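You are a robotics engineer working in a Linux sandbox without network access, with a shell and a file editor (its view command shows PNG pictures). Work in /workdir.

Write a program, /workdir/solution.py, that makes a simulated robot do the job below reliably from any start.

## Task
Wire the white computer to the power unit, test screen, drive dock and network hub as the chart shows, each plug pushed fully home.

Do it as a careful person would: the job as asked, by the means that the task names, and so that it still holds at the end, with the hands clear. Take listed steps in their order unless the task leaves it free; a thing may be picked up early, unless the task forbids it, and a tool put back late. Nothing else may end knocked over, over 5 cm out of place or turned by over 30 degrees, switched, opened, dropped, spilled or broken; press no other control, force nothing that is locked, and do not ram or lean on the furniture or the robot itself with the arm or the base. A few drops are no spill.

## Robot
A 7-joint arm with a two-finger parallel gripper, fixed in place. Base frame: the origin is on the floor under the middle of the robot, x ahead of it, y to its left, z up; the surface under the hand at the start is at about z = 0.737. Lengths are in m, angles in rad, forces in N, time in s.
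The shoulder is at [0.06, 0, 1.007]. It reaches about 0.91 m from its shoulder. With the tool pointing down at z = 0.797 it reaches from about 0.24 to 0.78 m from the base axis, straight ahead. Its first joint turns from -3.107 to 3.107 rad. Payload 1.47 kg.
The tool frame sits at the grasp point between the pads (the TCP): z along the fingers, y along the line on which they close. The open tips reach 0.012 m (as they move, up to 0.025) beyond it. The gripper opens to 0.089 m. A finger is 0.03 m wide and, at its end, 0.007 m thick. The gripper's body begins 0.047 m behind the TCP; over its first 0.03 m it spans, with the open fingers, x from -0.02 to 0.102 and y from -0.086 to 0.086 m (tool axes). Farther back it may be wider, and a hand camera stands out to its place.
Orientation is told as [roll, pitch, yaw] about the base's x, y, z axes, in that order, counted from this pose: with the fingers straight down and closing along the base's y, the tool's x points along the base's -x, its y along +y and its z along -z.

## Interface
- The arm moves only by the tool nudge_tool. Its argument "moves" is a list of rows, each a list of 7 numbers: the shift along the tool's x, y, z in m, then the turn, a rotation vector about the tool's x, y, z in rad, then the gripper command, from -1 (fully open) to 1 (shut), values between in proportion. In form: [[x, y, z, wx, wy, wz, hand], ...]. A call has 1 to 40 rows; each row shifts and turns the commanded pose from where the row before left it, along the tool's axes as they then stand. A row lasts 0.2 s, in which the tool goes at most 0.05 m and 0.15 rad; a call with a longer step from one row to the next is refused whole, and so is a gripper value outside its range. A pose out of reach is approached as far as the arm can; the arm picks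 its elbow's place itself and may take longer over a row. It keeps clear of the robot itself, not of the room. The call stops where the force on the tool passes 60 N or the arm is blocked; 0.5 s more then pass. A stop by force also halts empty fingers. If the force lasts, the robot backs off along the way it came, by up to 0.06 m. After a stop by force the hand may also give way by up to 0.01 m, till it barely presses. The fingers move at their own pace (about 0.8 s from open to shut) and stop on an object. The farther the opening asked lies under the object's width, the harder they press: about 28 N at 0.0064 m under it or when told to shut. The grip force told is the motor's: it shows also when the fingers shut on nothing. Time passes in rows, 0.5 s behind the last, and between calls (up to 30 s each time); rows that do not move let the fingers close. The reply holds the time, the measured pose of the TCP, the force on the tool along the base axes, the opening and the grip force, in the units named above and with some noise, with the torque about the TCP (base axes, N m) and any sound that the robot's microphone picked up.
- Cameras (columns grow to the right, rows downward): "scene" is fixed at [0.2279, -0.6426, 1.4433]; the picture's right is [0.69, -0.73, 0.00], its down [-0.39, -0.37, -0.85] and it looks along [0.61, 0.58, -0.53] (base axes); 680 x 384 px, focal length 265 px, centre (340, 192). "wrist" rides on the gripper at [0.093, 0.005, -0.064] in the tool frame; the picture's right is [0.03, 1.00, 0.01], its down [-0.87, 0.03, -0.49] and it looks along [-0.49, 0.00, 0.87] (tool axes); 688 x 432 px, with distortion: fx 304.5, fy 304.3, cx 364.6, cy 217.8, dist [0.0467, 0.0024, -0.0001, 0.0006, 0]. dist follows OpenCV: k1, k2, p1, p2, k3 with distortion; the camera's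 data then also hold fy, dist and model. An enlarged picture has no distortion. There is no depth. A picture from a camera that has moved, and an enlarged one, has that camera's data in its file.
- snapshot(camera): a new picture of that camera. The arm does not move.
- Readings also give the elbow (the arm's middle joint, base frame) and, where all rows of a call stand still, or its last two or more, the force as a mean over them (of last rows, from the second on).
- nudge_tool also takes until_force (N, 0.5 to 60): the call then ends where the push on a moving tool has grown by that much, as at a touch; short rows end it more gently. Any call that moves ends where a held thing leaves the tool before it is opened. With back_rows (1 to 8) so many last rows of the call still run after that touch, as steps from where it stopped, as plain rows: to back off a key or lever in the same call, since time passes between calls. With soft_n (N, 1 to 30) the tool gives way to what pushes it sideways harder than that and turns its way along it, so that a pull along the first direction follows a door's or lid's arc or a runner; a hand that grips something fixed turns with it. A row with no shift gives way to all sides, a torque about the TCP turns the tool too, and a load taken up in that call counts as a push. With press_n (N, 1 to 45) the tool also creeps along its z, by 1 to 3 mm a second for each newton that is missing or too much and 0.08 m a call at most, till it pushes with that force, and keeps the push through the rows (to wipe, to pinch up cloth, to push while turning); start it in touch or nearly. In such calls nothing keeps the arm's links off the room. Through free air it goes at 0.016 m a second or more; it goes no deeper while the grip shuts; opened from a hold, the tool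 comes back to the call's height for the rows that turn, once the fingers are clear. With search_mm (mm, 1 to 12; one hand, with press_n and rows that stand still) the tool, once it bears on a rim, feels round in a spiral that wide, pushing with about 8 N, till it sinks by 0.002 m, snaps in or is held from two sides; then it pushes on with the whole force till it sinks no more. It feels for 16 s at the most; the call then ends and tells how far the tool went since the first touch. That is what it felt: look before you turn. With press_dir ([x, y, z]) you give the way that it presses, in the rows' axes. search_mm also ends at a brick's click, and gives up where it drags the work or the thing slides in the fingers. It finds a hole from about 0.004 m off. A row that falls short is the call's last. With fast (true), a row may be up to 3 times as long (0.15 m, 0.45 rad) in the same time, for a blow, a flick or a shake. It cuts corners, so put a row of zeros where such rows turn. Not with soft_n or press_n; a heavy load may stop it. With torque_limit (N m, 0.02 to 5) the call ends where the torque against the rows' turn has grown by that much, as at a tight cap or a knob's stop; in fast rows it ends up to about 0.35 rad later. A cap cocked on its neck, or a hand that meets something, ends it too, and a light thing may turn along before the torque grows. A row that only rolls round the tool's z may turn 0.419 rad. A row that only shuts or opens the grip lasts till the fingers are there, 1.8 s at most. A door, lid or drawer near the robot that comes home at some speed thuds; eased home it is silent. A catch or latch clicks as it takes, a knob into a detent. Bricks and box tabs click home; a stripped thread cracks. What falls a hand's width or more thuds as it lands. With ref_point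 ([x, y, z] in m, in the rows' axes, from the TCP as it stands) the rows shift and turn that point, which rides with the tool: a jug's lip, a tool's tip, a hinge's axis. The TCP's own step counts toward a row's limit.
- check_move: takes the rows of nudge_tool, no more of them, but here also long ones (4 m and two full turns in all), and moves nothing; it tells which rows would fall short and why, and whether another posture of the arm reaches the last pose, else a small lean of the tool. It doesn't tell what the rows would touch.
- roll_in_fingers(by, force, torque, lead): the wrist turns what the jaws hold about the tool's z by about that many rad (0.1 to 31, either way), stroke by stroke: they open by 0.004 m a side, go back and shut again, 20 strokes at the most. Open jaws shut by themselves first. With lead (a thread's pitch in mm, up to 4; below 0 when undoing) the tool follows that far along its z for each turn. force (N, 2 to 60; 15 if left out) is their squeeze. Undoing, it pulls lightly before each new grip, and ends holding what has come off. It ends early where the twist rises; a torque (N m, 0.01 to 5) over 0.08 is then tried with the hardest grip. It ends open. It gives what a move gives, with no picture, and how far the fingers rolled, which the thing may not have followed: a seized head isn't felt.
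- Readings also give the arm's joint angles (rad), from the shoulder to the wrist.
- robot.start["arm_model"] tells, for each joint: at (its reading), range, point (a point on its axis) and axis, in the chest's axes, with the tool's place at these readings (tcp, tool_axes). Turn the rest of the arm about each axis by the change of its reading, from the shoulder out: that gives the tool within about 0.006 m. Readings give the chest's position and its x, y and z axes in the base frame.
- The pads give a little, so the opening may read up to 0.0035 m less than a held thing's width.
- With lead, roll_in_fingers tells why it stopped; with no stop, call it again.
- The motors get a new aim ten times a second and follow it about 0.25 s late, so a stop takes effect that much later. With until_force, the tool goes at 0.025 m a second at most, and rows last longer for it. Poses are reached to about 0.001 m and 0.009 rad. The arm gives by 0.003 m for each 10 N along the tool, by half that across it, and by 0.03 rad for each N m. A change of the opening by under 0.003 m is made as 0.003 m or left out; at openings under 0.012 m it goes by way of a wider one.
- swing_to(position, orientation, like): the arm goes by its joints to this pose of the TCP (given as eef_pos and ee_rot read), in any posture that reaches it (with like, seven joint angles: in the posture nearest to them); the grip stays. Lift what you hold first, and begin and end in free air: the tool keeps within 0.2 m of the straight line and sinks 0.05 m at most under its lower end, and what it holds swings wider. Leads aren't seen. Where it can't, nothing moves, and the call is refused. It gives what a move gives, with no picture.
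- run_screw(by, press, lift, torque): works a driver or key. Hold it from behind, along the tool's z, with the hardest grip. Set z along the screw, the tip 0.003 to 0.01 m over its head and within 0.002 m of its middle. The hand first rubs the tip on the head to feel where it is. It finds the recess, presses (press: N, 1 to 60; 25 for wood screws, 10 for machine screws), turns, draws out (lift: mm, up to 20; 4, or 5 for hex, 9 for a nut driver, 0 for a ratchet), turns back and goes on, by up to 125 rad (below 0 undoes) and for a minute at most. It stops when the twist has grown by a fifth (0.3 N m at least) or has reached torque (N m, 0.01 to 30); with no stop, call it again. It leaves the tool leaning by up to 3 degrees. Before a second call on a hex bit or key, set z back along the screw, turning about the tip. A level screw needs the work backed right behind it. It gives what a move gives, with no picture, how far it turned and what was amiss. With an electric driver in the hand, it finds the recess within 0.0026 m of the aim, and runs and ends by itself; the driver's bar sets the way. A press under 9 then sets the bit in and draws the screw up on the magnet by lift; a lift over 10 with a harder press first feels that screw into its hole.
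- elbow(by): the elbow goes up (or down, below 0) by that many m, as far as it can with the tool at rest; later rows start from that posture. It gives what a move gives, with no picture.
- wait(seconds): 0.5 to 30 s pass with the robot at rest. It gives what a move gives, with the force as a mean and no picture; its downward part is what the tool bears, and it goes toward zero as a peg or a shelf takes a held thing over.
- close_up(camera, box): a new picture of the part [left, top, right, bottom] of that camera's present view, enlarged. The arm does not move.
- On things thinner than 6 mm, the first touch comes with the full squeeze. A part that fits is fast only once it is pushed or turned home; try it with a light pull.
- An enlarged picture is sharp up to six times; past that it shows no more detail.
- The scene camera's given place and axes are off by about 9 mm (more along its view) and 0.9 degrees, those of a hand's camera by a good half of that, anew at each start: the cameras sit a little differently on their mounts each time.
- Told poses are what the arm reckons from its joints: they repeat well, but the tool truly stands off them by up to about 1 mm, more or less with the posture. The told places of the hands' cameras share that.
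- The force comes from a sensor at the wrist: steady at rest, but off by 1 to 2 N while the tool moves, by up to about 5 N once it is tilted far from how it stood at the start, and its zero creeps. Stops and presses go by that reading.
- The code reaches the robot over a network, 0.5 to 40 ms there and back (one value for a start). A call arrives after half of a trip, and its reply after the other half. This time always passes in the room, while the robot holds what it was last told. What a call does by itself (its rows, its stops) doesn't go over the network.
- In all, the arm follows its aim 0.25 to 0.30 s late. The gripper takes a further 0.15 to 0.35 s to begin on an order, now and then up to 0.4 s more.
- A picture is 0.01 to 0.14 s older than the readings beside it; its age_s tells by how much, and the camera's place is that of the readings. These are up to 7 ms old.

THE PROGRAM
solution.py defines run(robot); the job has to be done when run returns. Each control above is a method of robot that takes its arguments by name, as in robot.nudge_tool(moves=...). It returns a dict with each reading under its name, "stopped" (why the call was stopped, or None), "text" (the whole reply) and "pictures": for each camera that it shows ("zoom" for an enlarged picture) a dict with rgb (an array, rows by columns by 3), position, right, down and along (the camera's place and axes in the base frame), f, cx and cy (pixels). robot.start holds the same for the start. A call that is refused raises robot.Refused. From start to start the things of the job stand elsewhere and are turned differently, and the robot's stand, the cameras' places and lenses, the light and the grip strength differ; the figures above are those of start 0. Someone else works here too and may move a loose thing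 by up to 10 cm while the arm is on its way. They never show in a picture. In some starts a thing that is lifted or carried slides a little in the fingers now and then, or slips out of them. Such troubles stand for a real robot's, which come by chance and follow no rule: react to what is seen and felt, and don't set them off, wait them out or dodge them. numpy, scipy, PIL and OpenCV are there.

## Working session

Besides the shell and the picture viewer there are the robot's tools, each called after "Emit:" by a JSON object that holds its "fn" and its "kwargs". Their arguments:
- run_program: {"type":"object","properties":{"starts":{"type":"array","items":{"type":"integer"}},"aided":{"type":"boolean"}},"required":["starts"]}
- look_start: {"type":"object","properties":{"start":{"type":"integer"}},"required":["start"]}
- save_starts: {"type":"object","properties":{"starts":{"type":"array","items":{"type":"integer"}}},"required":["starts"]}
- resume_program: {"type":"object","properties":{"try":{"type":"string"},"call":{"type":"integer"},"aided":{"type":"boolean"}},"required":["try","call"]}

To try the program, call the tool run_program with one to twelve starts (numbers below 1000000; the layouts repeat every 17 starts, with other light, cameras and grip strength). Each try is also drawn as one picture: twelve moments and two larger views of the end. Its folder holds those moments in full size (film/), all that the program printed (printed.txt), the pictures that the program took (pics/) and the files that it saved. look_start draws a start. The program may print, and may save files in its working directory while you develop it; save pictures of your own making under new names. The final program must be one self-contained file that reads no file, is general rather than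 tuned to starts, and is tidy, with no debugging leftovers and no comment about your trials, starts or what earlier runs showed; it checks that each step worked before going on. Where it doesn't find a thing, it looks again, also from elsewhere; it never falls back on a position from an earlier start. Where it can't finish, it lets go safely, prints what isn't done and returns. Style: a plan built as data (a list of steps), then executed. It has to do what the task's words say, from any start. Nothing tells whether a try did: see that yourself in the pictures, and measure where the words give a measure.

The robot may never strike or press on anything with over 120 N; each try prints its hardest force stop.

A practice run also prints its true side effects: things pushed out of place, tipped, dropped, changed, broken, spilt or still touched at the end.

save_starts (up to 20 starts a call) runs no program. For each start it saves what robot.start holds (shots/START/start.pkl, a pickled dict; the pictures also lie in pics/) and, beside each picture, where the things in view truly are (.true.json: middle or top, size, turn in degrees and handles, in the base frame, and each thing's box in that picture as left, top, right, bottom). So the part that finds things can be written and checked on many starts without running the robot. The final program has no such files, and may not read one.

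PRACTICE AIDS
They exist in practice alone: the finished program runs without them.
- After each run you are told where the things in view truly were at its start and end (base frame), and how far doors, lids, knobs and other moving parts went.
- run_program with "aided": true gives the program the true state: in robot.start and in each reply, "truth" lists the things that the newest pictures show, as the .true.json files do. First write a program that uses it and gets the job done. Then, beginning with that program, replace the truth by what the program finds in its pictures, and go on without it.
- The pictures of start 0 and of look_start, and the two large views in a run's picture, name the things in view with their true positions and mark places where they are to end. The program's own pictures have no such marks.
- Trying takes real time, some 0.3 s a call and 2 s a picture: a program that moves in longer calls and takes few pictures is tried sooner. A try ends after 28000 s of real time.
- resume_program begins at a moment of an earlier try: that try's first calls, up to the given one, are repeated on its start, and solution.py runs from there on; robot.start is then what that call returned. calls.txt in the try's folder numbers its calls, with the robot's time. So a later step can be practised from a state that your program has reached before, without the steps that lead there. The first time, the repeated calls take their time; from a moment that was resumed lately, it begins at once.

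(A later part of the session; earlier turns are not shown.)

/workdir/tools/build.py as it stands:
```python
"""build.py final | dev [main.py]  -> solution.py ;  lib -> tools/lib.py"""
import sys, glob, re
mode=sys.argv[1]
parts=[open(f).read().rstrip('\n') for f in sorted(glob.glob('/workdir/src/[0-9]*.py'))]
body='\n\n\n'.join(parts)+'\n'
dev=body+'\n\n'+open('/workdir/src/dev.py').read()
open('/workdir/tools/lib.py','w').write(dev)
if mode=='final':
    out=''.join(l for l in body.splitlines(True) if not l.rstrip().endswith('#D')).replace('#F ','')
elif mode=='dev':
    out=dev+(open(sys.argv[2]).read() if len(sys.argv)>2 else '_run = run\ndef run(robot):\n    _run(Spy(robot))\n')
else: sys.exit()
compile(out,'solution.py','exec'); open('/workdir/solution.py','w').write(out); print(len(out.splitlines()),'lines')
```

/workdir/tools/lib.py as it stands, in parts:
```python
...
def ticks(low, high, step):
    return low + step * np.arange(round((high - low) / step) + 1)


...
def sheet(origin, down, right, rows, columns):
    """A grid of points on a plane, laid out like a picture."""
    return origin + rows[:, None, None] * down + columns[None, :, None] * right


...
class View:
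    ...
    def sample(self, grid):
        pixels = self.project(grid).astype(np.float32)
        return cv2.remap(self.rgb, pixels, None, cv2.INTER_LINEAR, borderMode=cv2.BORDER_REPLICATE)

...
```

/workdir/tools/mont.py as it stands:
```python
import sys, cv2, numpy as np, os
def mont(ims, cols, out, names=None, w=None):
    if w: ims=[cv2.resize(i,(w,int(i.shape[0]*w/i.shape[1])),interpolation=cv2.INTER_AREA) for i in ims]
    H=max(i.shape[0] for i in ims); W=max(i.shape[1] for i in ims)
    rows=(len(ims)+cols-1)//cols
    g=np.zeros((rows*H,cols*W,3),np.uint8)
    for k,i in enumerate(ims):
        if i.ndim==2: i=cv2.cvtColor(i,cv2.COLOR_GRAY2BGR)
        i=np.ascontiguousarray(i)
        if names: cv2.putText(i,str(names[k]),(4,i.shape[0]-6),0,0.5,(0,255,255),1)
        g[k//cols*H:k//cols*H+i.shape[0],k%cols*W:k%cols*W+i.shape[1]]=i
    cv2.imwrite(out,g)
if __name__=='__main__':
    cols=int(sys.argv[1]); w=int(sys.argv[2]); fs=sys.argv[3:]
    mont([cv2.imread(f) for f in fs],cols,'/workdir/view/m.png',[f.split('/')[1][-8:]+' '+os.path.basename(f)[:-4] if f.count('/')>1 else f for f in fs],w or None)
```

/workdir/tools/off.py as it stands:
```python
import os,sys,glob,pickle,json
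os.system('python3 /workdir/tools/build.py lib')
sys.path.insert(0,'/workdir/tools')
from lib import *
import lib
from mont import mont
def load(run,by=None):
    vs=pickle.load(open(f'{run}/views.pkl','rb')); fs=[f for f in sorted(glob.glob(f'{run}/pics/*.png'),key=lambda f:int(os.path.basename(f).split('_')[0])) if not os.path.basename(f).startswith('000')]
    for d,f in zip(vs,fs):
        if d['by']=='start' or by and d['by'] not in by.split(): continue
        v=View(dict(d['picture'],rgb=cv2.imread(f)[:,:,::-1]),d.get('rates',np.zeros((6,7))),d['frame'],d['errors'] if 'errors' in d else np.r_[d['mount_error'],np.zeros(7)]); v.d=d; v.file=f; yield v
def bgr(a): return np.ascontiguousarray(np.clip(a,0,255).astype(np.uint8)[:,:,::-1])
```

```bash
cd /workdir && tools/py - <<'E'
from off import *
seen=set()
for r in sorted(glob.glob('runs/0*_start*'))[::-1]:
    s=r.split('start')[-1]
    if s in seen or not os.path.exists(r+'/views.pkl'): continue
    try: v = [x for _,x in zip(range(2),load(r,'survey'))][1]
    except Exception as e: continue
    seen.add(s)
    g = sheet(0*Z, X, Y, ticks(-0.24,-0.03,0.002), ticks(0,0.3,0.002))
    print(s, np.median(v.sample(g).reshape(-1,3),axis=0).astype(int), end='; ')
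E
cat runs/041_start6803/pics/039_zoom.json; cp runs/041_start6803/pics/039_zoom.png view/a.png; tools/py - <<'E'
from off import *
ims=[cv2.imread('runs/041_start6803/pics/'+n) for n in ('000_scene.png','000_wrist.png','039_zoom.png','042_zoom.png','026_zoom.png','029_zoom.png')]
mont(ims,2,'/workdir/view/m.png',['']*6,w=600)
E
```

```text
6816 [101 106 111]; 6815 [ 95 104 113]; 6811 [105 114 116]; 6810 [120 132 134]; 6808 [ 80  96 100]; 6807 [102  98 104]; 6804 [100 108 101]; 6803 [254 254 254]; 6802 [120 129 133]; 6801 [120 124 124]; 5141 [125 141 145]; 5131 [ 90 103 115]; 5124 [115 129 134]; 5120 [119 136 138]; 5119 [109 115 131]; 5115 [106 114 107]; 5113 [ 88  93 105]; 5110 [123 132 145]; 5108 [110 121 120]; 5104 [123 128 136]; 5107 [116 128 117]; 5116 [ 92 101  97]; 5114 [89 93 93]; 5112 [96 92 98]; 5111 [134 135 145]; 5109 [ 93 103 101]; 5106 [127 134 130]; 5105 [155 155 145]; 5103 [127 135 172]; 5102 [103 107 116]; 5101 [113 119 116]; 5100 [148 147 150]; 3414 [115 114 127]; 3402 [ 91  99 100]; 3416 [ 87 102 100]; 3415 [127 126 133]; 3413 [126 141 166]; 3410 [127 138 146]; 3408 [86 95 96]; 3407 [ 87  94 103]; 3404 [121 121 121]; 3403 [136 137 130]; 32 [102 104 118]; 25 [113 113 112]; 1717 [103 105 109]; 1716 [125 127 126]; 1713 [132 131 142]; 1711 [104 101 103]; 1703 [ 93  98 108]; 12 [124 141 146]; 1712 [109 114 120]; 1709 [110 115  99]; 1707 [138 140 150]; 1706 [128 130 117]; 1705 [112 116 118]; 1702 [118 112 116]; 1701 [127 137 158]; 24 [108 122 122]; 44 [95 96 92]; 42 [113 118 123]; 31 [120 137 143]; 21 [124 129 144]; 19 [84 88 95]; 14 [117 115 116]; 6 [135 145 143]; 4 [115 113 121]; 3 [120 117 132]; 27 [80 84 92]; 18 [108 116 128]; 17 [153 148 154]; 15 [115 123 132]; 9 [130 134 134]; 5 [94 93 94]; 2 [127 120 121]; 16 [105 124 125]; 8 [ 97  97 104]; 7 [125 130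 125]; 13 [89 91 98]; 10 [112 129 133]; 1 [ 94 100 101]; 11 [108 113 126]; 0 [106  98  99]; {"position": [0.5133, 0.345, 1.2747], "right": [-0.0579, -0.9982, -0.0138], "down": [-0.9812, 0.0543, 0.185], "along": [-0.1839, 0.0242, -0.9827], "f": 618.9, "cx": 449.6, "cy": 345.1, "age_s": 0.015}
```

View /workdir/view/m.png

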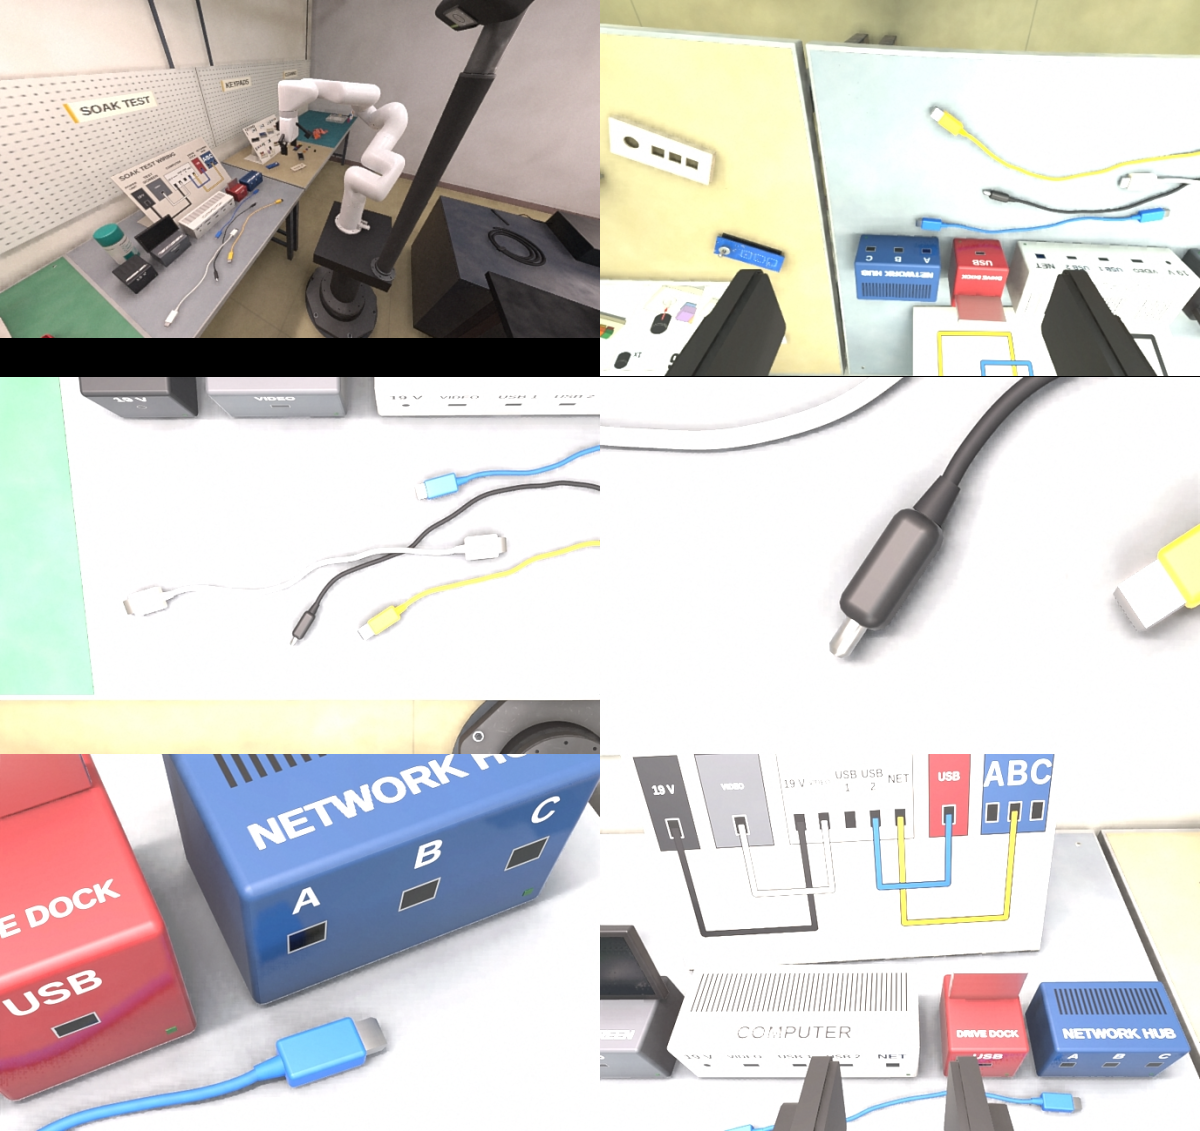

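```bash
cd /workdir && tools/py - <<'E'
from off import *
ims=[]
for r in ('6803','6802'):
    fs=sorted(glob.glob(f'runs/041_start{r}/pics/0[01]*.png'))[1:5]
    for f in fs:
        im=cv2.imread(f); print(f[-22:], im.mean().round(), np.percentile(im,[5,50,95]), (im>=250).all(-1).mean().round(2))
    ims+=[cv2.imread(f) for f in fs[1:]]
mont(ims,3,'/workdir/view/m.png',['']*6,w=420)
out=[]
for d in sorted(glob.glob('runs/0*_start*')):
    s=d.split('start')[-1]
    if s in [o[0] for o in out]: continue
    try:
        a=[cv2.imread(f) for f in sorted(glob.glob(d+'/pics/0*_wrist.png'))[:3]]; z=cv2.imread(sorted(glob.glob(d+'/pics/0*_zoom.png'))[0]); sc=cv2.imread(d+'/pics/000_scene.png')
        out.append((s,int(sc.mean()),*[int(x.mean()) for x in a],int(z.mean())))
    except Exception: pass
print(sorted([o for o in out if int(o[0])>1000],key=lambda o:o[-1])[::3], sorted(out,key=lambda o:o[-1])[-3:])
E
```

```text
803/pics/000_wrist.png 212.0 [ 72. 248. 255.] 0.3
803/pics/005_wrist.png 223.0 [108. 254. 255.] 0.46
803/pics/009_wrist.png 222.0 [100. 254. 255.] 0.52
6803/pics/010_zoom.png 223.0 [ 93. 254. 255.] 0.65
802/pics/000_wrist.png 113.0 [ 31. 127. 186.] 0.0
802/pics/005_wrist.png 117.0 [ 39. 124. 180.] 0.0
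802/pics/009_wrist.png 125.0 [ 46. 134. 192.] 0.0
6802/pics/010_zoom.png 138.0 [ 45. 132. 225.] 0.0
[('6804', 93, 70, 86, 92, 95), ('5116', 119, 79, 77, 77, 101), ('1703', 117, 92, 88, 98, 108), ('6815', 104, 93, 85, 85, 108), ('3407', 113, 99, 96, 100, 111), ('1706', 99, 111, 98, 99, 113), ('5131', 89, 97, 101, 85, 113), ('5141', 126, 96, 109, 113, 115), ('5106', 121, 111, 92, 106, 117), ('5101', 97, 91, 98, 101, 120), ('5119', 93, 106, 117, 100, 123), ('3404', 100, 120, 106, 113, 125), ('6810', 91, 117, 113, 109, 128), ('1713', 94, 115, 114, 118, 133), ('5107', 118, 106, 97, 102, 133), ('6802', 114, 112, 117, 124, 138), ('1701', 122, 109, 113, 136, 141), ('5105', 130, 139, 133, 125, 145)] [('5105', 130, 139, 133, 125, 145), ('5110', 123, 119, 126, 122, 161), ('6803', 145, 212, 223, 222, 223)]
```

View /workdir/view/m.png

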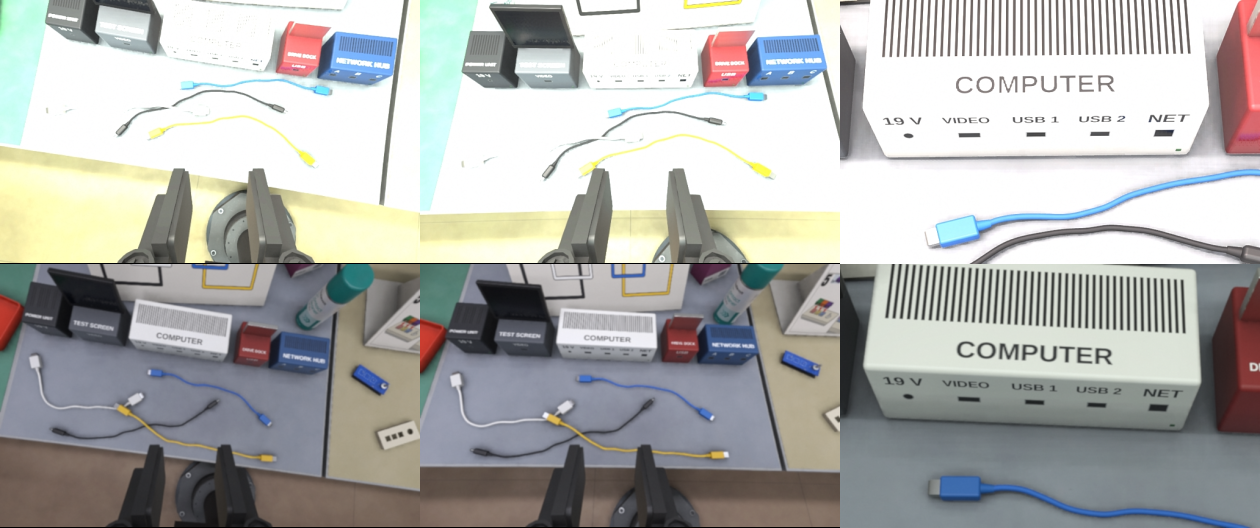

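Emit:
{"fn": "save_starts", "kwargs": {"starts": [20000,20001,20002,20003,20004,20005,20006,20007,20008,20009,20010,20011,20012,20013,20014,20015,20016,20017,20018,20019]}}

```text
shots/20000: start.pkl, pics/000_scene.true.json, pics/000_wrist.true.json
shots/20001: start.pkl, pics/000_scene.true.json, pics/000_wrist.true.json
shots/20002: start.pkl, pics/000_scene.true.json, pics/000_wrist.true.json
shots/20003: start.pkl, pics/000_scene.true.json, pics/000_wrist.true.json
shots/20004: start.pkl, pics/000_scene.true.json, pics/000_wrist.true.json
shots/20005: start.pkl, pics/000_scene.true.json, pics/000_wrist.true.json
shots/20006: start.pkl, pics/000_scene.true.json, pics/000_wrist.true.json
shots/20007: start.pkl, pics/000_scene.true.json, pics/000_wrist.true.json
shots/20008: start.pkl, pics/000_scene.true.json, pics/000_wrist.true.json
shots/20009: start.pkl, pics/000_scene.true.json, pics/000_wrist.true.json
shots/20010: start.pkl, pics/000_scene.true.json, pics/000_wrist.true.json
shots/20011: start.pkl, pics/000_scene.true.json, pics/000_wrist.true.json
shots/20012: start.pkl, pics/000_scene.true.json, pics/000_wrist.true.json
shots/20013: start.pkl, pics/000_scene.true.json, pics/000_wrist.true.json
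shots/20014: start.pkl, pics/000_scene.true.json, pics/000_wrist.true.json
shots/20015: start.pkl, pics/000_scene.true.json, pics/000_wrist.true.json
shots/20016: start.pkl, pics/000_scene.true.json, pics/000_wrist.true.json
shots/20017: start.pkl, pics/000_scene.true.json, pics/000_wrist.true.json
shots/20018: start.pkl, pics/000_scene.true.json, pics/000_wrist.true.json
shots/20019: start.pkl, pics/000_scene.true.json, pics/000_wrist.true.json
```

Emit:
{"fn": "save_starts", "kwargs": {"starts": [20020,20021,20022,20023,20024,20025,20026,20027,20028,20029,20030,20031,20032,20033,20034,20035,20036,20037,20038,20039]}}

```text
shots/20020: start.pkl, pics/000_scene.true.json, pics/000_wrist.true.json
shots/20021: start.pkl, pics/000_scene.true.json, pics/000_wrist.true.json
shots/20022: start.pkl, pics/000_scene.true.json, pics/000_wrist.true.json
shots/20023: start.pkl, pics/000_scene.true.json, pics/000_wrist.true.json
shots/20024: start.pkl, pics/000_scene.true.json, pics/000_wrist.true.json
shots/20025: start.pkl, pics/000_scene.true.json, pics/000_wrist.true.json
shots/20026: start.pkl, pics/000_scene.true.json, pics/000_wrist.true.json
shots/20027: start.pkl, pics/000_scene.true.json, pics/000_wrist.true.json
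shots/20028: start.pkl, pics/000_scene.true.json, pics/000_wrist.true.json
shots/20029: start.pkl, pics/000_scene.true.json, pics/000_wrist.true.json
shots/20030: start.pkl, pics/000_scene.true.json, pics/000_wrist.true.json
shots/20031: start.pkl, pics/000_scene.true.json, pics/000_wrist.true.json
shots/20032: start.pkl, pics/000_scene.true.json, pics/000_wrist.true.json
shots/20033: start.pkl, pics/000_scene.true.json, pics/000_wrist.true.json
shots/20034: start.pkl, pics/000_scene.true.json, pics/000_wrist.true.json
shots/20035: start.pkl, pics/000_scene.true.json, pics/000_wrist.true.json
shots/20036: start.pkl, pics/000_scene.true.json, pics/000_wrist.true.json
shots/20037: start.pkl, pics/000_scene.true.json, pics/000_wrist.true.json
shots/20038: start.pkl, pics/000_scene.true.json, pics/000_wrist.true.json
shots/20039: start.pkl, pics/000_scene.true.json, pics/000_wrist.true.json
```

Emit:
{"fn": "save_starts", "kwargs": {"starts": [20040,20041,20042,20043,20044,20045,20046,20047,20048,20049,20050,20051,20052,20053,20054,20055,20056,20057,20058,20059]}}

```text
shots/20040: start.pkl, pics/000_scene.true.json, pics/000_wrist.true.json
shots/20041: start.pkl, pics/000_scene.true.json, pics/000_wrist.true.json
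shots/20042: start.pkl, pics/000_scene.true.json, pics/000_wrist.true.json
shots/20043: start.pkl, pics/000_scene.true.json, pics/000_wrist.true.json
shots/20044: start.pkl, pics/000_scene.true.json, pics/000_wrist.true.json
shots/20045: start.pkl, pics/000_scene.true.json, pics/000_wrist.true.json
shots/20046: start.pkl, pics/000_scene.true.json, pics/000_wrist.true.json
shots/20047: start.pkl, pics/000_scene.true.json, pics/000_wrist.true.json
shots/20048: start.pkl, pics/000_scene.true.json, pics/000_wrist.true.json
shots/20049: start.pkl, pics/000_scene.true.json, pics/000_wrist.true.json
shots/20050: start.pkl, pics/000_scene.true.json, pics/000_wrist.true.json
shots/20051: start.pkl, pics/000_scene.true.json, pics/000_wrist.true.json
shots/20052: start.pkl, pics/000_scene.true.json, pics/000_wrist.true.json
shots/20053: start.pkl, pics/000_scene.true.json, pics/000_wrist.true.json
shots/20054: start.pkl, pics/000_scene.true.json, pics/000_wrist.true.json
shots/20055: start.pkl, pics/000_scene.true.json, pics/000_wrist.true.json
shots/20056: start.pkl, pics/000_scene.true.json, pics/000_wrist.true.json
shots/20057: start.pkl, pics/000_scene.true.json, pics/000_wrist.true.json
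shots/20058: start.pkl, pics/000_scene.true.json, pics/000_wrist.true.json
shots/20059: start.pkl, pics/000_scene.true.json, pics/000_wrist.true.json
```

Emit:
{"fn": "save_starts", "kwargs": {"starts": [20060,20061,20062,20063,20064,20065,20066,20067,20068,20069,20070,20071,20072,20073,20074,20075,20076,20077,20078,20079]}}

```text
shots/20060: start.pkl, pics/000_scene.true.json, pics/000_wrist.true.json
shots/20061: start.pkl, pics/000_scene.true.json, pics/000_wrist.true.json
shots/20062: start.pkl, pics/000_scene.true.json, pics/000_wrist.true.json
shots/20063: start.pkl, pics/000_scene.true.json, pics/000_wrist.true.json
shots/20064: start.pkl, pics/000_scene.true.json, pics/000_wrist.true.json
shots/20065: start.pkl, pics/000_scene.true.json, pics/000_wrist.true.json
shots/20066: start.pkl, pics/000_scene.true.json, pics/000_wrist.true.json
shots/20067: start.pkl, pics/000_scene.true.json, pics/000_wrist.true.json
shots/20068: start.pkl, pics/000_scene.true.json, pics/000_wrist.true.json
shots/20069: start.pkl, pics/000_scene.true.json, pics/000_wrist.true.json
shots/20070: start.pkl, pics/000_scene.true.json, pics/000_wrist.true.json
shots/20071: start.pkl, pics/000_scene.true.json, pics/000_wrist.true.json
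shots/20072: start.pkl, pics/000_scene.true.json, pics/000_wrist.true.json
shots/20073: start.pkl, pics/000_scene.true.json, pics/000_wrist.true.json
shots/20074: start.pkl, pics/000_scene.true.json, pics/000_wrist.true.json
shots/20075: start.pkl, pics/000_scene.true.json, pics/000_wrist.true.json
shots/20076: start.pkl, pics/000_scene.true.json, pics/000_wrist.true.json
shots/20077: start.pkl, pics/000_scene.true.json, pics/000_wrist.true.json
shots/20078: start.pkl, pics/000_scene.true.json, pics/000_wrist.true.json
shots/20079: start.pkl, pics/000_scene.true.json, pics/000_wrist.true.json
```

Emit:
{"fn": "save_starts", "kwargs": {"starts": [20080,20081,20082,20083,20084,20085,20086,20087,20088,20089,20090,20091,20092,20093,20094,20095,20096,20097,20098,6803]}}

```text
shots/20080: start.pkl, pics/000_scene.true.json, pics/000_wrist.true.json
shots/20081: start.pkl, pics/000_scene.true.json, pics/000_wrist.true.json
shots/20082: start.pkl, pics/000_scene.true.json, pics/000_wrist.true.json
shots/20083: start.pkl, pics/000_scene.true.json, pics/000_wrist.true.json
shots/20084: start.pkl, pics/000_scene.true.json, pics/000_wrist.true.json
shots/20085: start.pkl, pics/000_scene.true.json, pics/000_wrist.true.json
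shots/20086: start.pkl, pics/000_scene.true.json, pics/000_wrist.true.json
shots/20087: start.pkl, pics/000_scene.true.json, pics/000_wrist.true.json
shots/20088: start.pkl, pics/000_scene.true.json, pics/000_wrist.true.json
shots/20089: start.pkl, pics/000_scene.true.json, pics/000_wrist.true.json
shots/20090: start.pkl, pics/000_scene.true.json, pics/000_wrist.true.json
shots/20091: start.pkl, pics/000_scene.true.json, pics/000_wrist.true.json
shots/20092: start.pkl, pics/000_scene.true.json, pics/000_wrist.true.json
shots/20093: start.pkl, pics/000_scene.true.json, pics/000_wrist.true.json
shots/20094: start.pkl, pics/000_scene.true.json, pics/000_wrist.true.json
shots/20095: start.pkl, pics/000_scene.true.json, pics/000_wrist.true.json
shots/20096: start.pkl, pics/000_scene.true.json, pics/000_wrist.true.json
shots/20097: start.pkl, pics/000_scene.true.json, pics/000_wrist.true.json
shots/20098: start.pkl, pics/000_scene.true.json, pics/000_wrist.true.json
shots/6803: start.pkl, pics/000_scene.true.json, pics/000_wrist.true.json
```

```bash
cd /workdir && tools/py - <<'E'
import glob,cv2,numpy as np
out=[]
for d in glob.glob('shots/*'):
    try:
        w=cv2.imread(d+'/pics/000_wrist.png'); s=cv2.imread(d+'/pics/000_scene.png')
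        out.append((int(w.mean()),int(s.mean()),d[6:]))
    except Exception: pass
out.sort(); print(len(out), out[:6], out[-10:])
E
```

```text
128 [(66, 111, '20042'), (67, 96, '20086'), (70, 109, '20063'), (75, 91, '20010'), (76, 95, '20083'), (77, 107, '19')] [(125, 101, '9'), (125, 126, '20026'), (126, 114, '20058'), (127, 105, '20098'), (127, 150, '20013'), (130, 105, '48'), (134, 107, '10'), (134, 174, '20096'), (135, 102, '17'), (212, 145, '6803')]
```

```bash
cd /workdir && tools/lg runs/041_start6810 335 358 mv | cut -c1-170; python3 tools/summ.py runs/041_* | grep -v 6803 | cut -c1-500
```

```text
337 regard [.3 -.2 .] [-.0061 .0003 -.0001] .82 
339 push [-12.1 -.2 -.4] [-1.7 .6 -1.2] [.005 -.008 -.002]
340 push [-11.1 .1 -1.5] [-4.4 .5 -1.7] [.004 -.004 .002]
341 push [-8.8 .1 -2.1] [-4.5 .2 -2.5] [.005 -.004 .003]
342 push [-6.6 .4 -2.1] [-5.4 -.1 -.1] [.003 . .]
343 push [-6.7 .4 -2.2] [-9.8 .2 3.1] [.004 . .002]
344 push [-6.5 .4 -2.] [-13.3 .2 3.2] [.003 -.005 .001]
345 push [-6.2 .2 -2.2] [-15.4 .1 2.1] [.007 . -.]
346 push [-5.7 -.1 -2.1] [-17.2 .5 1.8] [.008 -.003 .001]
347 push [-5. .1 -2.1] [-19.6 -.1 1.2] [.003 -.007 -.002]
348 push [-4.2 .1 -1.5] [-22.1 -.2 1.] [.002 -.011 -.003]
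349 push [-3.9 .3 -1.6] [-24.1 .1 .6] [.001 -.007 -.]
350 push [.5 .5 -.9] [-27.9 -2.2 8.8] [.002 -.004 -.005] snap
354 gap hub B [.1 .3 -.] .0006 1.0 
354 SEATED hub B [-.1
041_start6801: ok; ok; @114 no grasp; @119 high ; ok; ok; ok; @244 covered; @245 drag blu 19 [-.11 -.15] [ .01 -.05]; ok; ok; ok; @409 pressed .0009
041_start6802: ok; ok(34N/19); ok; ok; ok; ok; ok; ok
041_start6804: ok; ok; ok; @161 no grasp; @163 slide whi [-.18 -.03 -1.75] [.03 .01] [1.25 .03]; @167 rub caught; @184 no grasp; @186 slide whi [-.18 -.03 -1.67] [.03 .02] [-1.5 .03]; ok; ok; @291 no grasp; @293 slide blu [-.18 .02 1.9 ] [ .03 -.02] [-1.25 .03]; ok; @376 mouth 14.9; ok(41N/22); ok
041_start6807: ok; ok; @119 covered; @124 high ; ok; @165 high ; ok; ok; @249 covered; @250 drag blu 4 [-.11 .02] [-.02 -.07]; ok; ok; @366 high -.31; @394 stuck 14.7; @398 LOST computer NET inf; @398 !!yellow the plug is not home 19N/12; ok
041_start6808: ok; @85 no grasp; @87 rake bla [-.09 . -1.22] [-.08 . ] [.35 .3 ]; @106 high ; ok; @157 covered; ok; @205 covered; @206 drag whi 5 [-.16 .2 ] [-.03 -.06]; ok; @266 no grasp; @270 no grasp; @272 rake blu [-.06 -.3 -2.05] [-.05 .04] [-.48 .3 ]; ok; @330 covered; @331 drag blu 3 [-.08 .01] [-.05 -.05]; ok; ok; ok
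041_start6810: ok; ok; @120 covered; @125 high ; ok; @170 covered; @171 drag whi 5 [-.16 .19] [-.04 -.06]; ok; ok; ok; @350 STOP push:row 3: the force on the tool passed its limit at; ok; ok
041_start6811: ok; @78 high ; ok; ok; @158 high ; ok; ok; @234 covered; @235 drag blu 4 [-.12 . ] [-.03 -.06]; @239 STOP draw_out:row 6: force; @258 high ; ok; ok; ok
041_start6815: ok; @79 no grasp; @81 rake bla [-.18 .02 -1.55] [ .03 -.01] [.02 .03]; @95 high ; ok; ok; ok; ok; ok; ok; ok
041_start6816: ok; ok; @128 no grasp; ok; ok; @219 no grasp; @223 no grasp; @225 rake blu [-.06 -.33 -1.65] [-.04 .03] [-.08 .3 ]; ok; @282 covered; @283 drag blu 5 [-.12 -.02] [-.05 -.05]; @305 high ; ok; ok; ok
```

Emit:
{"fn": "run_program", "kwargs": {"starts": [8500,8503,8505,8506,8509,8512,8513,8514,8507,8508,8520,8511]}}

```text
start 8500: the program ran to its end; ended at 698 s after 475 calls; force stops 0; side effects: none; picture: runs/047_start8500/film.png
truly, at the start (base frame, m): black lead middle [0.477, 0.214, 0.74]; black plug middle [0.586, 0.368, 0.743], turned -42.0 degrees; black plug middle [0.443, 0.024, 0.743], turned -175.0 degrees; yellow lead middle [0.596, 0.094, 0.74]; yellow plug middle [0.647, 0.278, 0.744], turned -27.0 degrees; yellow plug middle [0.567, -0.1, 0.743], turned 167.0 degrees; white lead middle [0.621, 0.245, 0.74]; white plug middle [0.61, 0.409, 0.742], turned 4.0 degrees; white plug middle [0.634, 0.081, 0.742], turned -175.0 degrees; blue lead middle [0.576, 0.085, 0.74]; blue plug middle [0.568, 0.242, 0.742], turned 17.0 degrees; blue plug middle [0.521, -0.057, 0.742], turned 139.0 degrees
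truly, at the end (base frame, m): black lead middle [0.622, 0.376, 0.755]; black plug middle [0.73, 0.463, 0.773], turned -101.0 degrees; black plug middle [0.686, 0.239, 0.773], turned -101.0 degrees; yellow lead middle [0.553, -0.012, 0.758]; yellow plug middle [0.651, 0.058, 0.773], turned -102.0 degrees; yellow plug middle [0.61, -0.151, 0.773], turned -101.0 degrees; white lead middle [0.613, 0.288, 0.756]; white plug middle [0.707, 0.345, 0.773], turned -101.0 degrees; white plug middle [0.677, 0.196, 0.773], turned -101.0 degrees; blue lead middle [0.564, 0.046, 0.759]; blue plug middle [0.658, 0.103, 0.772], turned -100.0 degrees; blue plug middle [0.632, -0.03, 0.773], turned -101.0 degrees
All eight plugs are home.

start 8503: the program ran to its end; ended at 691 s after 503 calls; force stops 0; side effects: none; picture: runs/047_start8503/film.png
truly, at the start (base frame, m): black lead middle [0.551, 0.272, 0.739]; black plug middle [0.463, 0.441, 0.742], turned 55.0 degrees; black plug middle [0.552, 0.083, 0.742], turned 162.0 degrees; yellow lead middle [0.503, 0.179, 0.739]; yellow plug middle [0.463, 0.362, 0.742], turned 30.0 degrees; yellow plug middle [0.436, 0.015, 0.742], turned 133.0 degrees; white lead middle [0.512, 0.424, 0.74]; white plug middle [0.495, 0.584, 0.741], turned 9.0 degrees; white plug middle [0.523, 0.262, 0.742], turned 177.0 degrees; blue lead middle [0.61, 0.142, 0.739]; blue plug middle [0.587, 0.299, 0.741], turned 11.0 degrees; blue plug middle [0.605, -0.015, 0.741], turned 170.0 degrees
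truly, at the end (base frame, m): black lead middle [0.554, 0.447, 0.753]; black plug middle [0.647, 0.559, 0.772], turned -92.0 degrees; black plug middle [0.635, 0.331, 0.772], turned -93.0 degrees; yellow lead middle [0.53, 0.052, 0.759]; yellow plug middle [0.627, 0.147, 0.772], turned -93.0 degrees; yellow plug middle [0.616, -0.065, 0.772], turned -93.0 degrees; white lead middle [0.56, 0.385, 0.76]; white plug middle [0.641, 0.439, 0.772], turned -93.0 degrees; white plug middle [0.632, 0.288, 0.773], turned -95.0 degrees; blue lead middle [0.543, 0.136, 0.76]; blue plug middle [0.627, 0.193, 0.772], turned -93.0 degrees; blue plug middle [0.62, 0.058, 0.772], turned -93.0 degrees
All eight plugs are home.

start 8505: the program ran to its end; ended at 542 s after 395 calls; force stops 0; side effects: none; picture: runs/047_start8505/film.png
truly, at the start (base frame, m): black lead middle [0.381, 0.35, 0.742]; black plug middle [0.44, 0.531, 0.745], turned -32.0 degrees; black plug middle [0.391, 0.153, 0.745], turned -171.0 degrees; yellow lead middle [0.541, 0.231, 0.744]; yellow plug middle [0.54, 0.424, 0.746], turned -8.0 degrees; yellow plug middle [0.526, 0.043, 0.746], turned 158.0 degrees; white lead middle [0.495, 0.373, 0.742]; white plug middle [0.495, 0.536, 0.745], turned 8.0 degrees; white plug middle [0.456, 0.216, 0.745], turned 161.0 degrees; blue lead middle [0.581, 0.117, 0.742]; blue plug middle [0.544, 0.271, 0.744], turned 11.0 degrees; blue plug middle [0.622, -0.038, 0.744], turned -168.0 degrees
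truly, at the end (base frame, m): black lead middle [0.469, 0.496, 0.76]; black plug middle [0.539, 0.619, 0.775], turned -80.0 degrees; black plug middle [0.578, 0.394, 0.775], turned -80.0 degrees; yellow lead middle [0.538, 0.099, 0.759]; yellow plug middle [0.611, 0.213, 0.775], turned -80.0 degrees; yellow plug middle [0.647, 0.004, 0.775], turned -80.0 degrees; white lead middle [0.492, 0.417, 0.758]; white plug middle [0.559, 0.501, 0.775], turned -81.0 degrees; white plug middle [0.585, 0.351, 0.775], turned -80.0 degrees; blue lead middle [0.532, 0.184, 0.762]; blue plug middle [0.601, 0.258, 0.775], turned -80.0 degrees; blue plug middle [0.624, 0.124, 0.775], turned -80.0 degrees
All eight plugs are home.

start 8506: the program ran to its end; ended at 596 s after 436 calls; force stops 0; side effects: none; picture: runs/047_start8506/film.png
truly, at the start (base frame, m): black lead middle [0.411, 0.217, 0.735]; black plug middle [0.427, 0.412, 0.738], turned 9.0 degrees; black plug middle [0.366, 0.026, 0.738], turned 168.0 degrees; yellow lead middle [0.421, 0.037, 0.735]; yellow plug middle [0.463, 0.229, 0.739], turned -11.0 degrees; yellow plug middle [0.374, -0.154, 0.739], turned 166.0 degrees; white lead middle [0.493, 0.332, 0.735]; white plug middle [0.486, 0.482, 0.738], turned 32.0 degrees; white plug middle [0.521, 0.173, 0.738], turned -161.0 degrees; blue lead middle [0.545, 0.051, 0.735]; blue plug middle [0.574, 0.203, 0.737], turned 12.0 degrees; blue plug middle [0.471, -0.086, 0.737], turned 137.0 degrees; broken fan middle [0.454, 0.718, 0.74], turned -113.0 degrees
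truly, at the end (base frame, m): black lead middle [0.535, 0.377, 0.751]; black plug middle [0.629, 0.484, 0.768], turned -93.0 degrees; black plug middle [0.618, 0.257, 0.767], turned -93.0 degrees; yellow lead middle [0.514, -0.024, 0.753]; yellow plug middle [0.611, 0.072, 0.768], turned -93.0 degrees; yellow plug middle [0.6, -0.14, 0.768], turned -93.0 degrees; white lead middle [0.54, 0.304, 0.755]; white plug middle [0.623, 0.364, 0.768], turned -93.0 degrees; white plug middle [0.616, 0.213, 0.768], turned -93.0 degrees; blue lead middle [0.528, 0.063, 0.754]; blue plug middle [0.611, 0.118, 0.768], turned -93.0 degrees; blue plug middle [0.604, -0.017, 0.768], turned -93.0 degrees
All eight plugs are home.

start 8509: the program ran to its end; ended at 741 s after 508 calls; force stops 0; side effects: none; picture: runs/047_start8509/film.png
truly, at the start (base frame, m): black lead middle [0.467, 0.204, 0.747]; black plug middle [0.505, 0.396, 0.748], turned -18.0 degrees; black plug middle [0.472, 0.005, 0.748], turned -174.0 degrees; yellow lead middle [0.451, 0.015, 0.745]; yellow plug middle [0.512, 0.197, 0.749], turned -2.0 degrees; yellow plug middle [0.412, -0.177, 0.749], turned 176.0 degrees; white lead middle [0.566, 0.233, 0.745]; white plug middle [0.562, 0.396, 0.748], turned 2.0 degrees; white plug middle [0.542, 0.079, 0.748], turned 157.0 degrees; blue lead middle [0.576, -0.004, 0.745]; blue plug middle [0.649, 0.131, 0.747], turned -14.0 degrees; blue plug middle [0.472, -0.114, 0.747], turned 140.0 degrees
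truly, at the end (base frame, m): black lead middle [0.603, 0.327, 0.76]; black plug middle [0.717, 0.413, 0.778], turned -104.0 degrees; black plug middle [0.662, 0.192, 0.778], turned -104.0 degrees; yellow lead middle [0.509, -0.06, 0.763]; yellow plug middle [0.62, 0.013, 0.779], turned -104.0 degrees; yellow plug middle [0.568, -0.194, 0.778], turned -104.0 degrees; white lead middle [0.592, 0.25, 0.768]; white plug middle [0.688, 0.297, 0.778], turned -104.0 degrees; white plug middle [0.651, 0.149, 0.778], turned -104.0 degrees; blue lead middle [0.541, 0.024, 0.763]; blue plug middle [0.628, 0.058, 0.777], turned -104.0 degrees; blue plug middle [0.596, -0.074, 0.778], turned -104.0 degrees
All eight plugs are home.

start 8512: the program ran to its end; ended at 587 s after 417 calls; force stops 0; side effects: none; picture: runs/047_start8512/film.png
truly, at the start (base frame, m): black lead middle [0.389, 0.296, 0.74]; black plug middle [0.401, 0.493, 0.743], turned -12.0 degrees; black plug middle [0.396, 0.098, 0.743], turned 179.0 degrees; yellow lead middle [0.394, 0.233, 0.744]; yellow plug middle [0.41, 0.421, 0.744], turned -15.0 degrees; yellow plug middle [0.439, 0.043, 0.744], turned -160.0 degrees; white lead middle [0.504, 0.309, 0.74]; white plug middle [0.51, 0.473, 0.743], turned -2.0 degrees; white plug middle [0.512, 0.147, 0.743], turned -161.0 degrees; blue lead middle [0.481, 0.129, 0.74]; blue plug middle [0.454, 0.286, 0.742], turned 12.0 degrees; blue plug middle [0.499, -0.03, 0.742], turned -175.0 degrees
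truly, at the end (base frame, m): black lead middle [0.518, 0.419, 0.757]; black plug middle [0.615, 0.521, 0.773], turned -93.0 degrees; black plug middle [0.6, 0.293, 0.774], turned -94.0 degrees; yellow lead middle [0.493, 0.016, 0.76]; yellow plug middle [0.591, 0.11, 0.773], turned -94.0 degrees; yellow plug middle [0.577, -0.103, 0.773], turned -94.0 degrees; white lead middle [0.523, 0.337, 0.756]; white plug middle [0.607, 0.401, 0.773], turned -94.0 degrees; white plug middle [0.597, 0.249, 0.773], turned -94.0 degrees; blue lead middle [0.507, 0.099, 0.762]; blue plug middle [0.592, 0.156, 0.773], turned -94.0 degrees; blue plug middle [0.583, 0.02, 0.773], turned -94.0 degrees
All eight plugs are home.

start 8513: the program ran to its end; ended at 623 s after 447 calls; force stops 0; side effects: none; picture: runs/047_start8513/film.png
truly, at the start (base frame, m): black lead middle [0.423, 0.293, 0.747]; black plug middle [0.329, 0.467, 0.747], turned 28.0 degrees; black plug middle [0.463, 0.108, 0.747], turned 174.0 degrees; yellow lead middle [0.476, 0.214, 0.745]; yellow plug middle [0.437, 0.397, 0.748], turned -13.0 degrees; yellow plug middle [0.523, 0.026, 0.748], turned -171.0 degrees; white lead middle [0.383, 0.402, 0.744]; white plug middle [0.376, 0.566, 0.747], turned 3.0 degrees; white plug middle [0.39, 0.237, 0.747], turned -177.0 degrees; blue lead middle [0.487, 0.084, 0.746]; blue plug middle [0.536, 0.235, 0.747], turned -18.0 degrees; blue plug middle [0.466, -0.072, 0.746], turned -172.0 degrees
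truly, at the end (base frame, m): black lead middle [0.429, 0.465, 0.76]; black plug middle [0.51, 0.581, 0.777], turned -86.0 degrees; black plug middle [0.527, 0.353, 0.778], turned -86.0 degrees; yellow lead middle [0.457, 0.06, 0.763]; yellow plug middle [0.542, 0.17, 0.778], turned -86.0 degrees; yellow plug middle [0.557, -0.042, 0.778], turned -86.0 degrees; white lead middle [0.441, 0.385, 0.768]; white plug middle [0.519, 0.461, 0.777], turned -85.0 degrees; white plug middle [0.53, 0.309, 0.777], turned -85.0 degrees; blue lead middle [0.461, 0.15, 0.765]; blue plug middle [0.537, 0.216, 0.777], turned -86.0 degrees; blue plug middle [0.547, 0.08, 0.777], turned -86.0 degrees
All eight plugs are home.

start 8514: the program ran to its end; ended at 576 s after 427 calls; force stops 0; side effects: none; picture: runs/047_start8514/film.png
truly, at the start (base frame, m): black lead middle [0.252, 0.384, 0.749]; black plug middle [0.182, 0.568, 0.752], turned 13.0 degrees; black plug middle [0.27, 0.191, 0.752], turned 178.0 degrees; yellow lead middle [0.456, 0.206, 0.75]; yellow plug middle [0.348, 0.368, 0.752], turned 40.0 degrees; yellow plug middle [0.493, 0.024, 0.752], turned 169.0 degrees; white lead middle [0.362, 0.4, 0.749]; white plug middle [0.357, 0.562, 0.751], turned 9.0 degrees; white plug middle [0.313, 0.251, 0.751], turned 155.0 degrees; blue lead middle [0.439, 0.278, 0.748]; blue plug middle [0.427, 0.434, 0.751], turned 16.0 degrees; blue plug middle [0.433, 0.125, 0.751], turned -174.0 degrees; contact cleaner can middle [0.422, -0.179, 0.833], turned -148.0 degrees
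truly, at the end (base frame, m): black lead middle [0.331, 0.539, 0.763]; black plug middle [0.391, 0.669, 0.781], turned -76.0 degrees; black plug middle [0.447, 0.449, 0.782], turned -76.0 degrees; yellow lead middle [0.433, 0.154, 0.763]; yellow plug middle [0.495, 0.271, 0.782], turned -76.0 degrees; yellow plug middle [0.547, 0.064, 0.782], turned -76.0 degrees; white lead middle [0.36, 0.465, 0.764]; white plug middle [0.42, 0.553, 0.781], turned -76.0 degrees; white plug middle [0.458, 0.406, 0.782], turned -76.0 degrees; blue lead middle [0.421, 0.241, 0.766]; blue plug middle [0.481, 0.315, 0.781], turned -75.0 degrees; blue plug middle [0.515, 0.183, 0.781], turned -76.0 degrees
All eight plugs are home.

start 8507: the program ran to its end; ended at 756 s after 518 calls; force stops 0; side effects: none; picture: runs/047_start8507/film.png
truly, at the start (base frame, m): black lead middle [0.462, 0.376, 0.75]; black plug middle [0.409, 0.566, 0.753], turned 25.0 degrees; black plug middle [0.454, 0.181, 0.753], turned 168.0 degrees; yellow lead middle [0.557, 0.205, 0.752]; yellow plug middle [0.63, 0.383, 0.753], turned -9.0 degrees; yellow plug middle [0.433, 0.06, 0.753], turned 142.0 degrees; white lead middle [0.549, 0.33, 0.75]; white plug middle [0.494, 0.485, 0.752], turned 20.0 degrees; white plug middle [0.606, 0.176, 0.752], turned -160.0 degrees; blue lead middle [0.593, 0.136, 0.75]; blue plug middle [0.585, 0.295, 0.753], turned -2.0 degrees; blue plug middle [0.611, -0.022, 0.752], turned -173.0 degrees
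truly, at the end (base frame, m): black lead middle [0.534, 0.425, 0.764]; black plug middle [0.614, 0.541, 0.783], turned -85.0 degrees; black plug middle [0.634, 0.314, 0.783], turned -85.0 degrees; yellow lead middle [0.569, 0.024, 0.765]; yellow plug middle [0.651, 0.131, 0.783], turned -85.0 degrees; yellow plug middle [0.67, -0.082, 0.783], turned -85.0 degrees; white lead middle [0.554, 0.33, 0.766]; white plug middle [0.624, 0.421, 0.783], turned -84.0 degrees; white plug middle [0.637, 0.269, 0.782], turned -84.0 degrees; blue lead middle [0.57, 0.108, 0.77]; blue plug middle [0.645, 0.176, 0.783], turned -85.0 degrees; blue plug middle [0.657, 0.041, 0.783], turned -85.0 degrees
All eight plugs are home.

start 8508: the program ran to its end; ended at 739 s after 513 calls; force stops 0; side effects: none; picture: runs/047_start8508/film.png
truly, at the start (base frame, m): black lead middle [0.524, 0.29, 0.75]; black plug middle [0.579, 0.462, 0.753], turned -41.0 degrees; black plug middle [0.515, 0.096, 0.753], turned 174.0 degrees; yellow lead middle [0.348, 0.232, 0.744]; yellow plug middle [0.422, 0.376, 0.754], turned -66.0 degrees; yellow plug middle [0.393, 0.051, 0.754], turned -152.0 degrees; white lead middle [0.473, 0.393, 0.75]; white plug middle [0.528, 0.529, 0.753], turned -41.0 degrees; white plug middle [0.512, 0.242, 0.753], turned -151.0 degrees; blue lead middle [0.581, 0.079, 0.75]; blue plug middle [0.59, 0.239, 0.752], turned -1.0 degrees; blue plug middle [0.56, -0.078, 0.752], turned 170.0 degrees
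truly, at the end (base frame, m): black lead middle [0.551, 0.457, 0.767]; black plug middle [0.647, 0.555, 0.783], turned -94.0 degrees; black plug middle [0.629, 0.328, 0.784], turned -95.0 degrees; yellow lead middle [0.517, 0.051, 0.768]; yellow plug middle [0.617, 0.144, 0.783], turned -95.0 degrees; yellow plug middle [0.6, -0.068, 0.783], turned -96.0 degrees; white lead middle [0.55, 0.373, 0.773]; white plug middle [0.638, 0.435, 0.783], turned -94.0 degrees; white plug middle [0.626, 0.284, 0.783], turned -95.0 degrees; blue lead middle [0.533, 0.135, 0.77]; blue plug middle [0.618, 0.19, 0.783], turned -94.0 degrees; blue plug middle [0.608, 0.055, 0.783], turned -94.0 degrees
All eight plugs are home.

start 8520: the program ran to its end; ended at 819 s after 583 calls; force stops 0; side effects: none; picture: runs/047_start8520/film.png
truly, at the start (base frame, m): black lead middle [0.551, 0.272, 0.739]; black plug middle [0.464, 0.441, 0.742], turned 55.0 degrees; black plug middle [0.552, 0.083, 0.742], turned 162.0 degrees; yellow lead middle [0.503, 0.178, 0.739]; yellow plug middle [0.464, 0.362, 0.742], turned 30.0 degrees; yellow plug middle [0.436, 0.014, 0.742], turned 134.0 degrees; white lead middle [0.515, 0.428, 0.74]; white plug middle [0.496, 0.589, 0.741], turned 12.0 degrees; white plug middle [0.53, 0.265, 0.742], turned -176.0 degrees; blue lead middle [0.604, 0.138, 0.739]; blue plug middle [0.587, 0.297, 0.741], turned 8.0 degrees; blue plug middle [0.605, -0.02, 0.741], turned 176.0 degrees
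truly, at the end (base frame, m): black lead middle [0.556, 0.44, 0.751]; black plug middle [0.647, 0.559, 0.772], turned -92.0 degrees; black plug middle [0.635, 0.331, 0.772], turned -93.0 degrees; yellow lead middle [0.53, 0.053, 0.758]; yellow plug middle [0.627, 0.147, 0.772], turned -93.0 degrees; yellow plug middle [0.616, -0.065, 0.772], turned -94.0 degrees; white lead middle [0.56, 0.382, 0.757]; white plug middle [0.641, 0.439, 0.772], turned -93.0 degrees; white plug middle [0.633, 0.287, 0.772], turned -93.0 degrees; blue lead middle [0.543, 0.136, 0.76]; blue plug middle [0.628, 0.194, 0.772], turned -93.0 degrees; blue plug middle [0.62, 0.058, 0.772], turned -93.0 degrees
All eight plugs are home.

start 8511: the program ran to its end; ended at 522 s after 379 calls; force stops 0; side effects: none; picture: runs/047_start8511/film.png
truly, at the start (base frame, m): black lead middle [0.433, 0.282, 0.748]; black plug middle [0.403, 0.479, 0.751], turned 9.0 degrees; black plug middle [0.464, 0.084, 0.751], turned -171.0 degrees; yellow lead middle [0.416, 0.159, 0.748]; yellow plug middle [0.384, 0.35, 0.751], turned 21.0 degrees; yellow plug middle [0.377, -0.026, 0.751], turned 156.0 degrees; white lead middle [0.532, 0.284, 0.748]; white plug middle [0.506, 0.446, 0.75], turned 6.0 degrees; white plug middle [0.543, 0.12, 0.75], turned -179.0 degrees; blue lead middle [0.514, 0.042, 0.747]; blue plug middle [0.491, 0.195, 0.75], turned 23.0 degrees; blue plug middle [0.468, -0.104, 0.75], turned 150.0 degrees
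truly, at the end (base frame, m): black lead middle [0.479, 0.373, 0.765]; black plug middle [0.569, 0.483, 0.78], turned -89.0 degrees; black plug middle [0.571, 0.255, 0.78], turned -90.0 degrees; yellow lead middle [0.482, -0.029, 0.768]; yellow plug middle [0.574, 0.071, 0.781], turned -90.0 degrees; yellow plug middle [0.575, -0.141, 0.781], turned -90.0 degrees; white lead middle [0.488, 0.29, 0.766]; white plug middle [0.57, 0.363, 0.78], turned -90.0 degrees; white plug middle [0.571, 0.211, 0.781], turned -90.0 degrees; blue lead middle [0.49, 0.055, 0.769]; blue plug middle [0.571, 0.117, 0.781], turned -89.0 degrees; blue plug middle [0.572, -0.019, 0.78], turned -90.0 degrees
All eight plugs are home.
```

```bash
cd /workdir && python3 tools/summ.py runs/047_* | sed -e 's/\[[^]]*\]//g; s/  */ /g; s/ok; //g; s/047_start//' | cut -c1-500; cat tools/gaps.py; python3 tools/gaps.py runs/047_*; cat tools/build.py
```

```text
8500: @122 high ; @164 no grasp; @166 slide whi ; @190 high ; @325 pressed .0009; ok(36N/24); @337 no grasp; @346 high ; @388 no grasp; @390 slide yel ; ok
8503: @61 no grasp; @63 rake bla ; @82 high ; @129 high ; ok(37N/20); @228 roll .8019; @230 rake whi ; @289 no grasp; @297 covered; @299 slide blu ; ok
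8505: @201 no grasp; @206 high ; @386 refused
8506: @131 pressed .0006; ok(32N/25); @271 covered; @272 drag blu 4 ; ok
8507: @125 covered; @130 high ; @173 high ; @257 covered; @258 drag blu 4 ; @318 threaded; @322 covered; @323 drag yel 3 ; @340 threaded; @344 threaded; @345 drag yel 3 ; @373 STOP carry:row 3: force; @373 !!yellow the lead was caught or lost on the way; @436 high .35; @443 turn over -1; @445 STOP close_on:row 9: force; @445 !!yellow the fingers met something on their way down; ok
8508: @87 high ; @135 covered; @187 covered; @188 drag whi 6 ; @252 no grasp; @256 no grasp; @258 rake blu ; @315 covered; @316 drag blu 3 ; @400 rim 15.1; @451 rim 14.8; @462 mouth 14.8; ok(26N/25)
8509: @80 no plug; @81 drag bla 11 ; @97 no grasp; @99 rake bla ; @112 no grasp; @113 drag bla 2 ; @176 high ; ok(32N/16); @310 covered; @311 drag blu 2 ; @333 high ; @383 pressed .0006; ok(34N/24); ok
8511: @75 high ; ok
8512: @77 high ; @125 high ; @148 mouth 2.8; ok(28N/22); ok
8513: ok(34N/18); @313 no grasp; @317 threaded; @319 rake yel ; @321 STOP rake:row 20: force; ok
8514: @257 threaded; @258 drag blu 4 ; @268 refused; @269 refused; @277 high ; ok
8520: @61 no grasp; @63 rake bla ; @82 high ; @133 no grasp; @135 rake bla ; @153 no grasp; @155 slide bla ; @282 high .28; @325 no grasp; @329 covered; @331 slide blu ; @337 rub caught; @349 no grasp; @353 covered; @355 rake blu ; @411 covered; @412 drag blu 3 ; @574 refused
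import re,sys,numpy as np
for d in sys.argv[1:]:
    G={}
    for l in open(d+'/log.txt'):
        m=re.match(r'\[(\d+) [\d.]+\] gap (.*?) \[([^\]]*)\] (\S+) (\S+) ?(?:TRUE\[([^\]]*)\] (\S+) (\S+))?',l)
        if m and float(m[5])>0.5: G.setdefault(m[2],[]).append((m[1],float(m[3].split()[0]),float(m[4]),f"T{m[6].split()[0]},{m[7]},{m[8]}" if m[6] else ''))
    for k,v in G.items():
        if any(x<-0.45 or abs(h)>0.028 for _,x,h,_ in v): print(d[5:].replace('_start',':'),k,' | '.join(f"@{c} {x} {h:.3f} {t}" for c,x,h,t in v))
047:8500 computer USB 2 @307 -0.9 0.009  | @326 0.2 0.005  | @460 0.1 0.028 
047:8503 computer VIDEO @278 0.1 -0.018  | @486 -0.3 -0.041 
047:8506 computer 19 V @114 -0.6 0.000  | @132 -0.2 -0.001  | @417 -0.4 -0.006 
047:8509 computer USB 2 @367 -0.6 0.005  | @384 -0.1 0.000  | @493 -0.1 -0.002 
"""build.py final | dev [main.py]  -> solution.py ;  lib -> tools/lib.py"""
import sys, glob, re
mode=sys.argv[1]
parts=[open(f).read().rstrip('\n') for f in sorted(glob.glob('/workdir/src/[0-9]*.py'))]
body='\n\n\n'.join(parts)+'\n'
dev=body+'\n\n'+open('/workdir/src/dev.py').read()
open('/workdir/tools/lib.py','w').write(dev)
if mode=='final':
    out=''.join(l for l in body.splitlines(True) if not l.rstrip().endswith('#D')).replace('#F ','')
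elif mode=='dev':
    out=dev+(open(sys.argv[2]).read() if len(sys.argv)>2 else '_run = run\ndef run(robot):\n    _run(Spy(robot))\n')
else: sys.exit()
compile(out,'solution.py','exec'); open('/workdir/solution.py','w').write(out); print(len(out.splitlines()),'lines')
```

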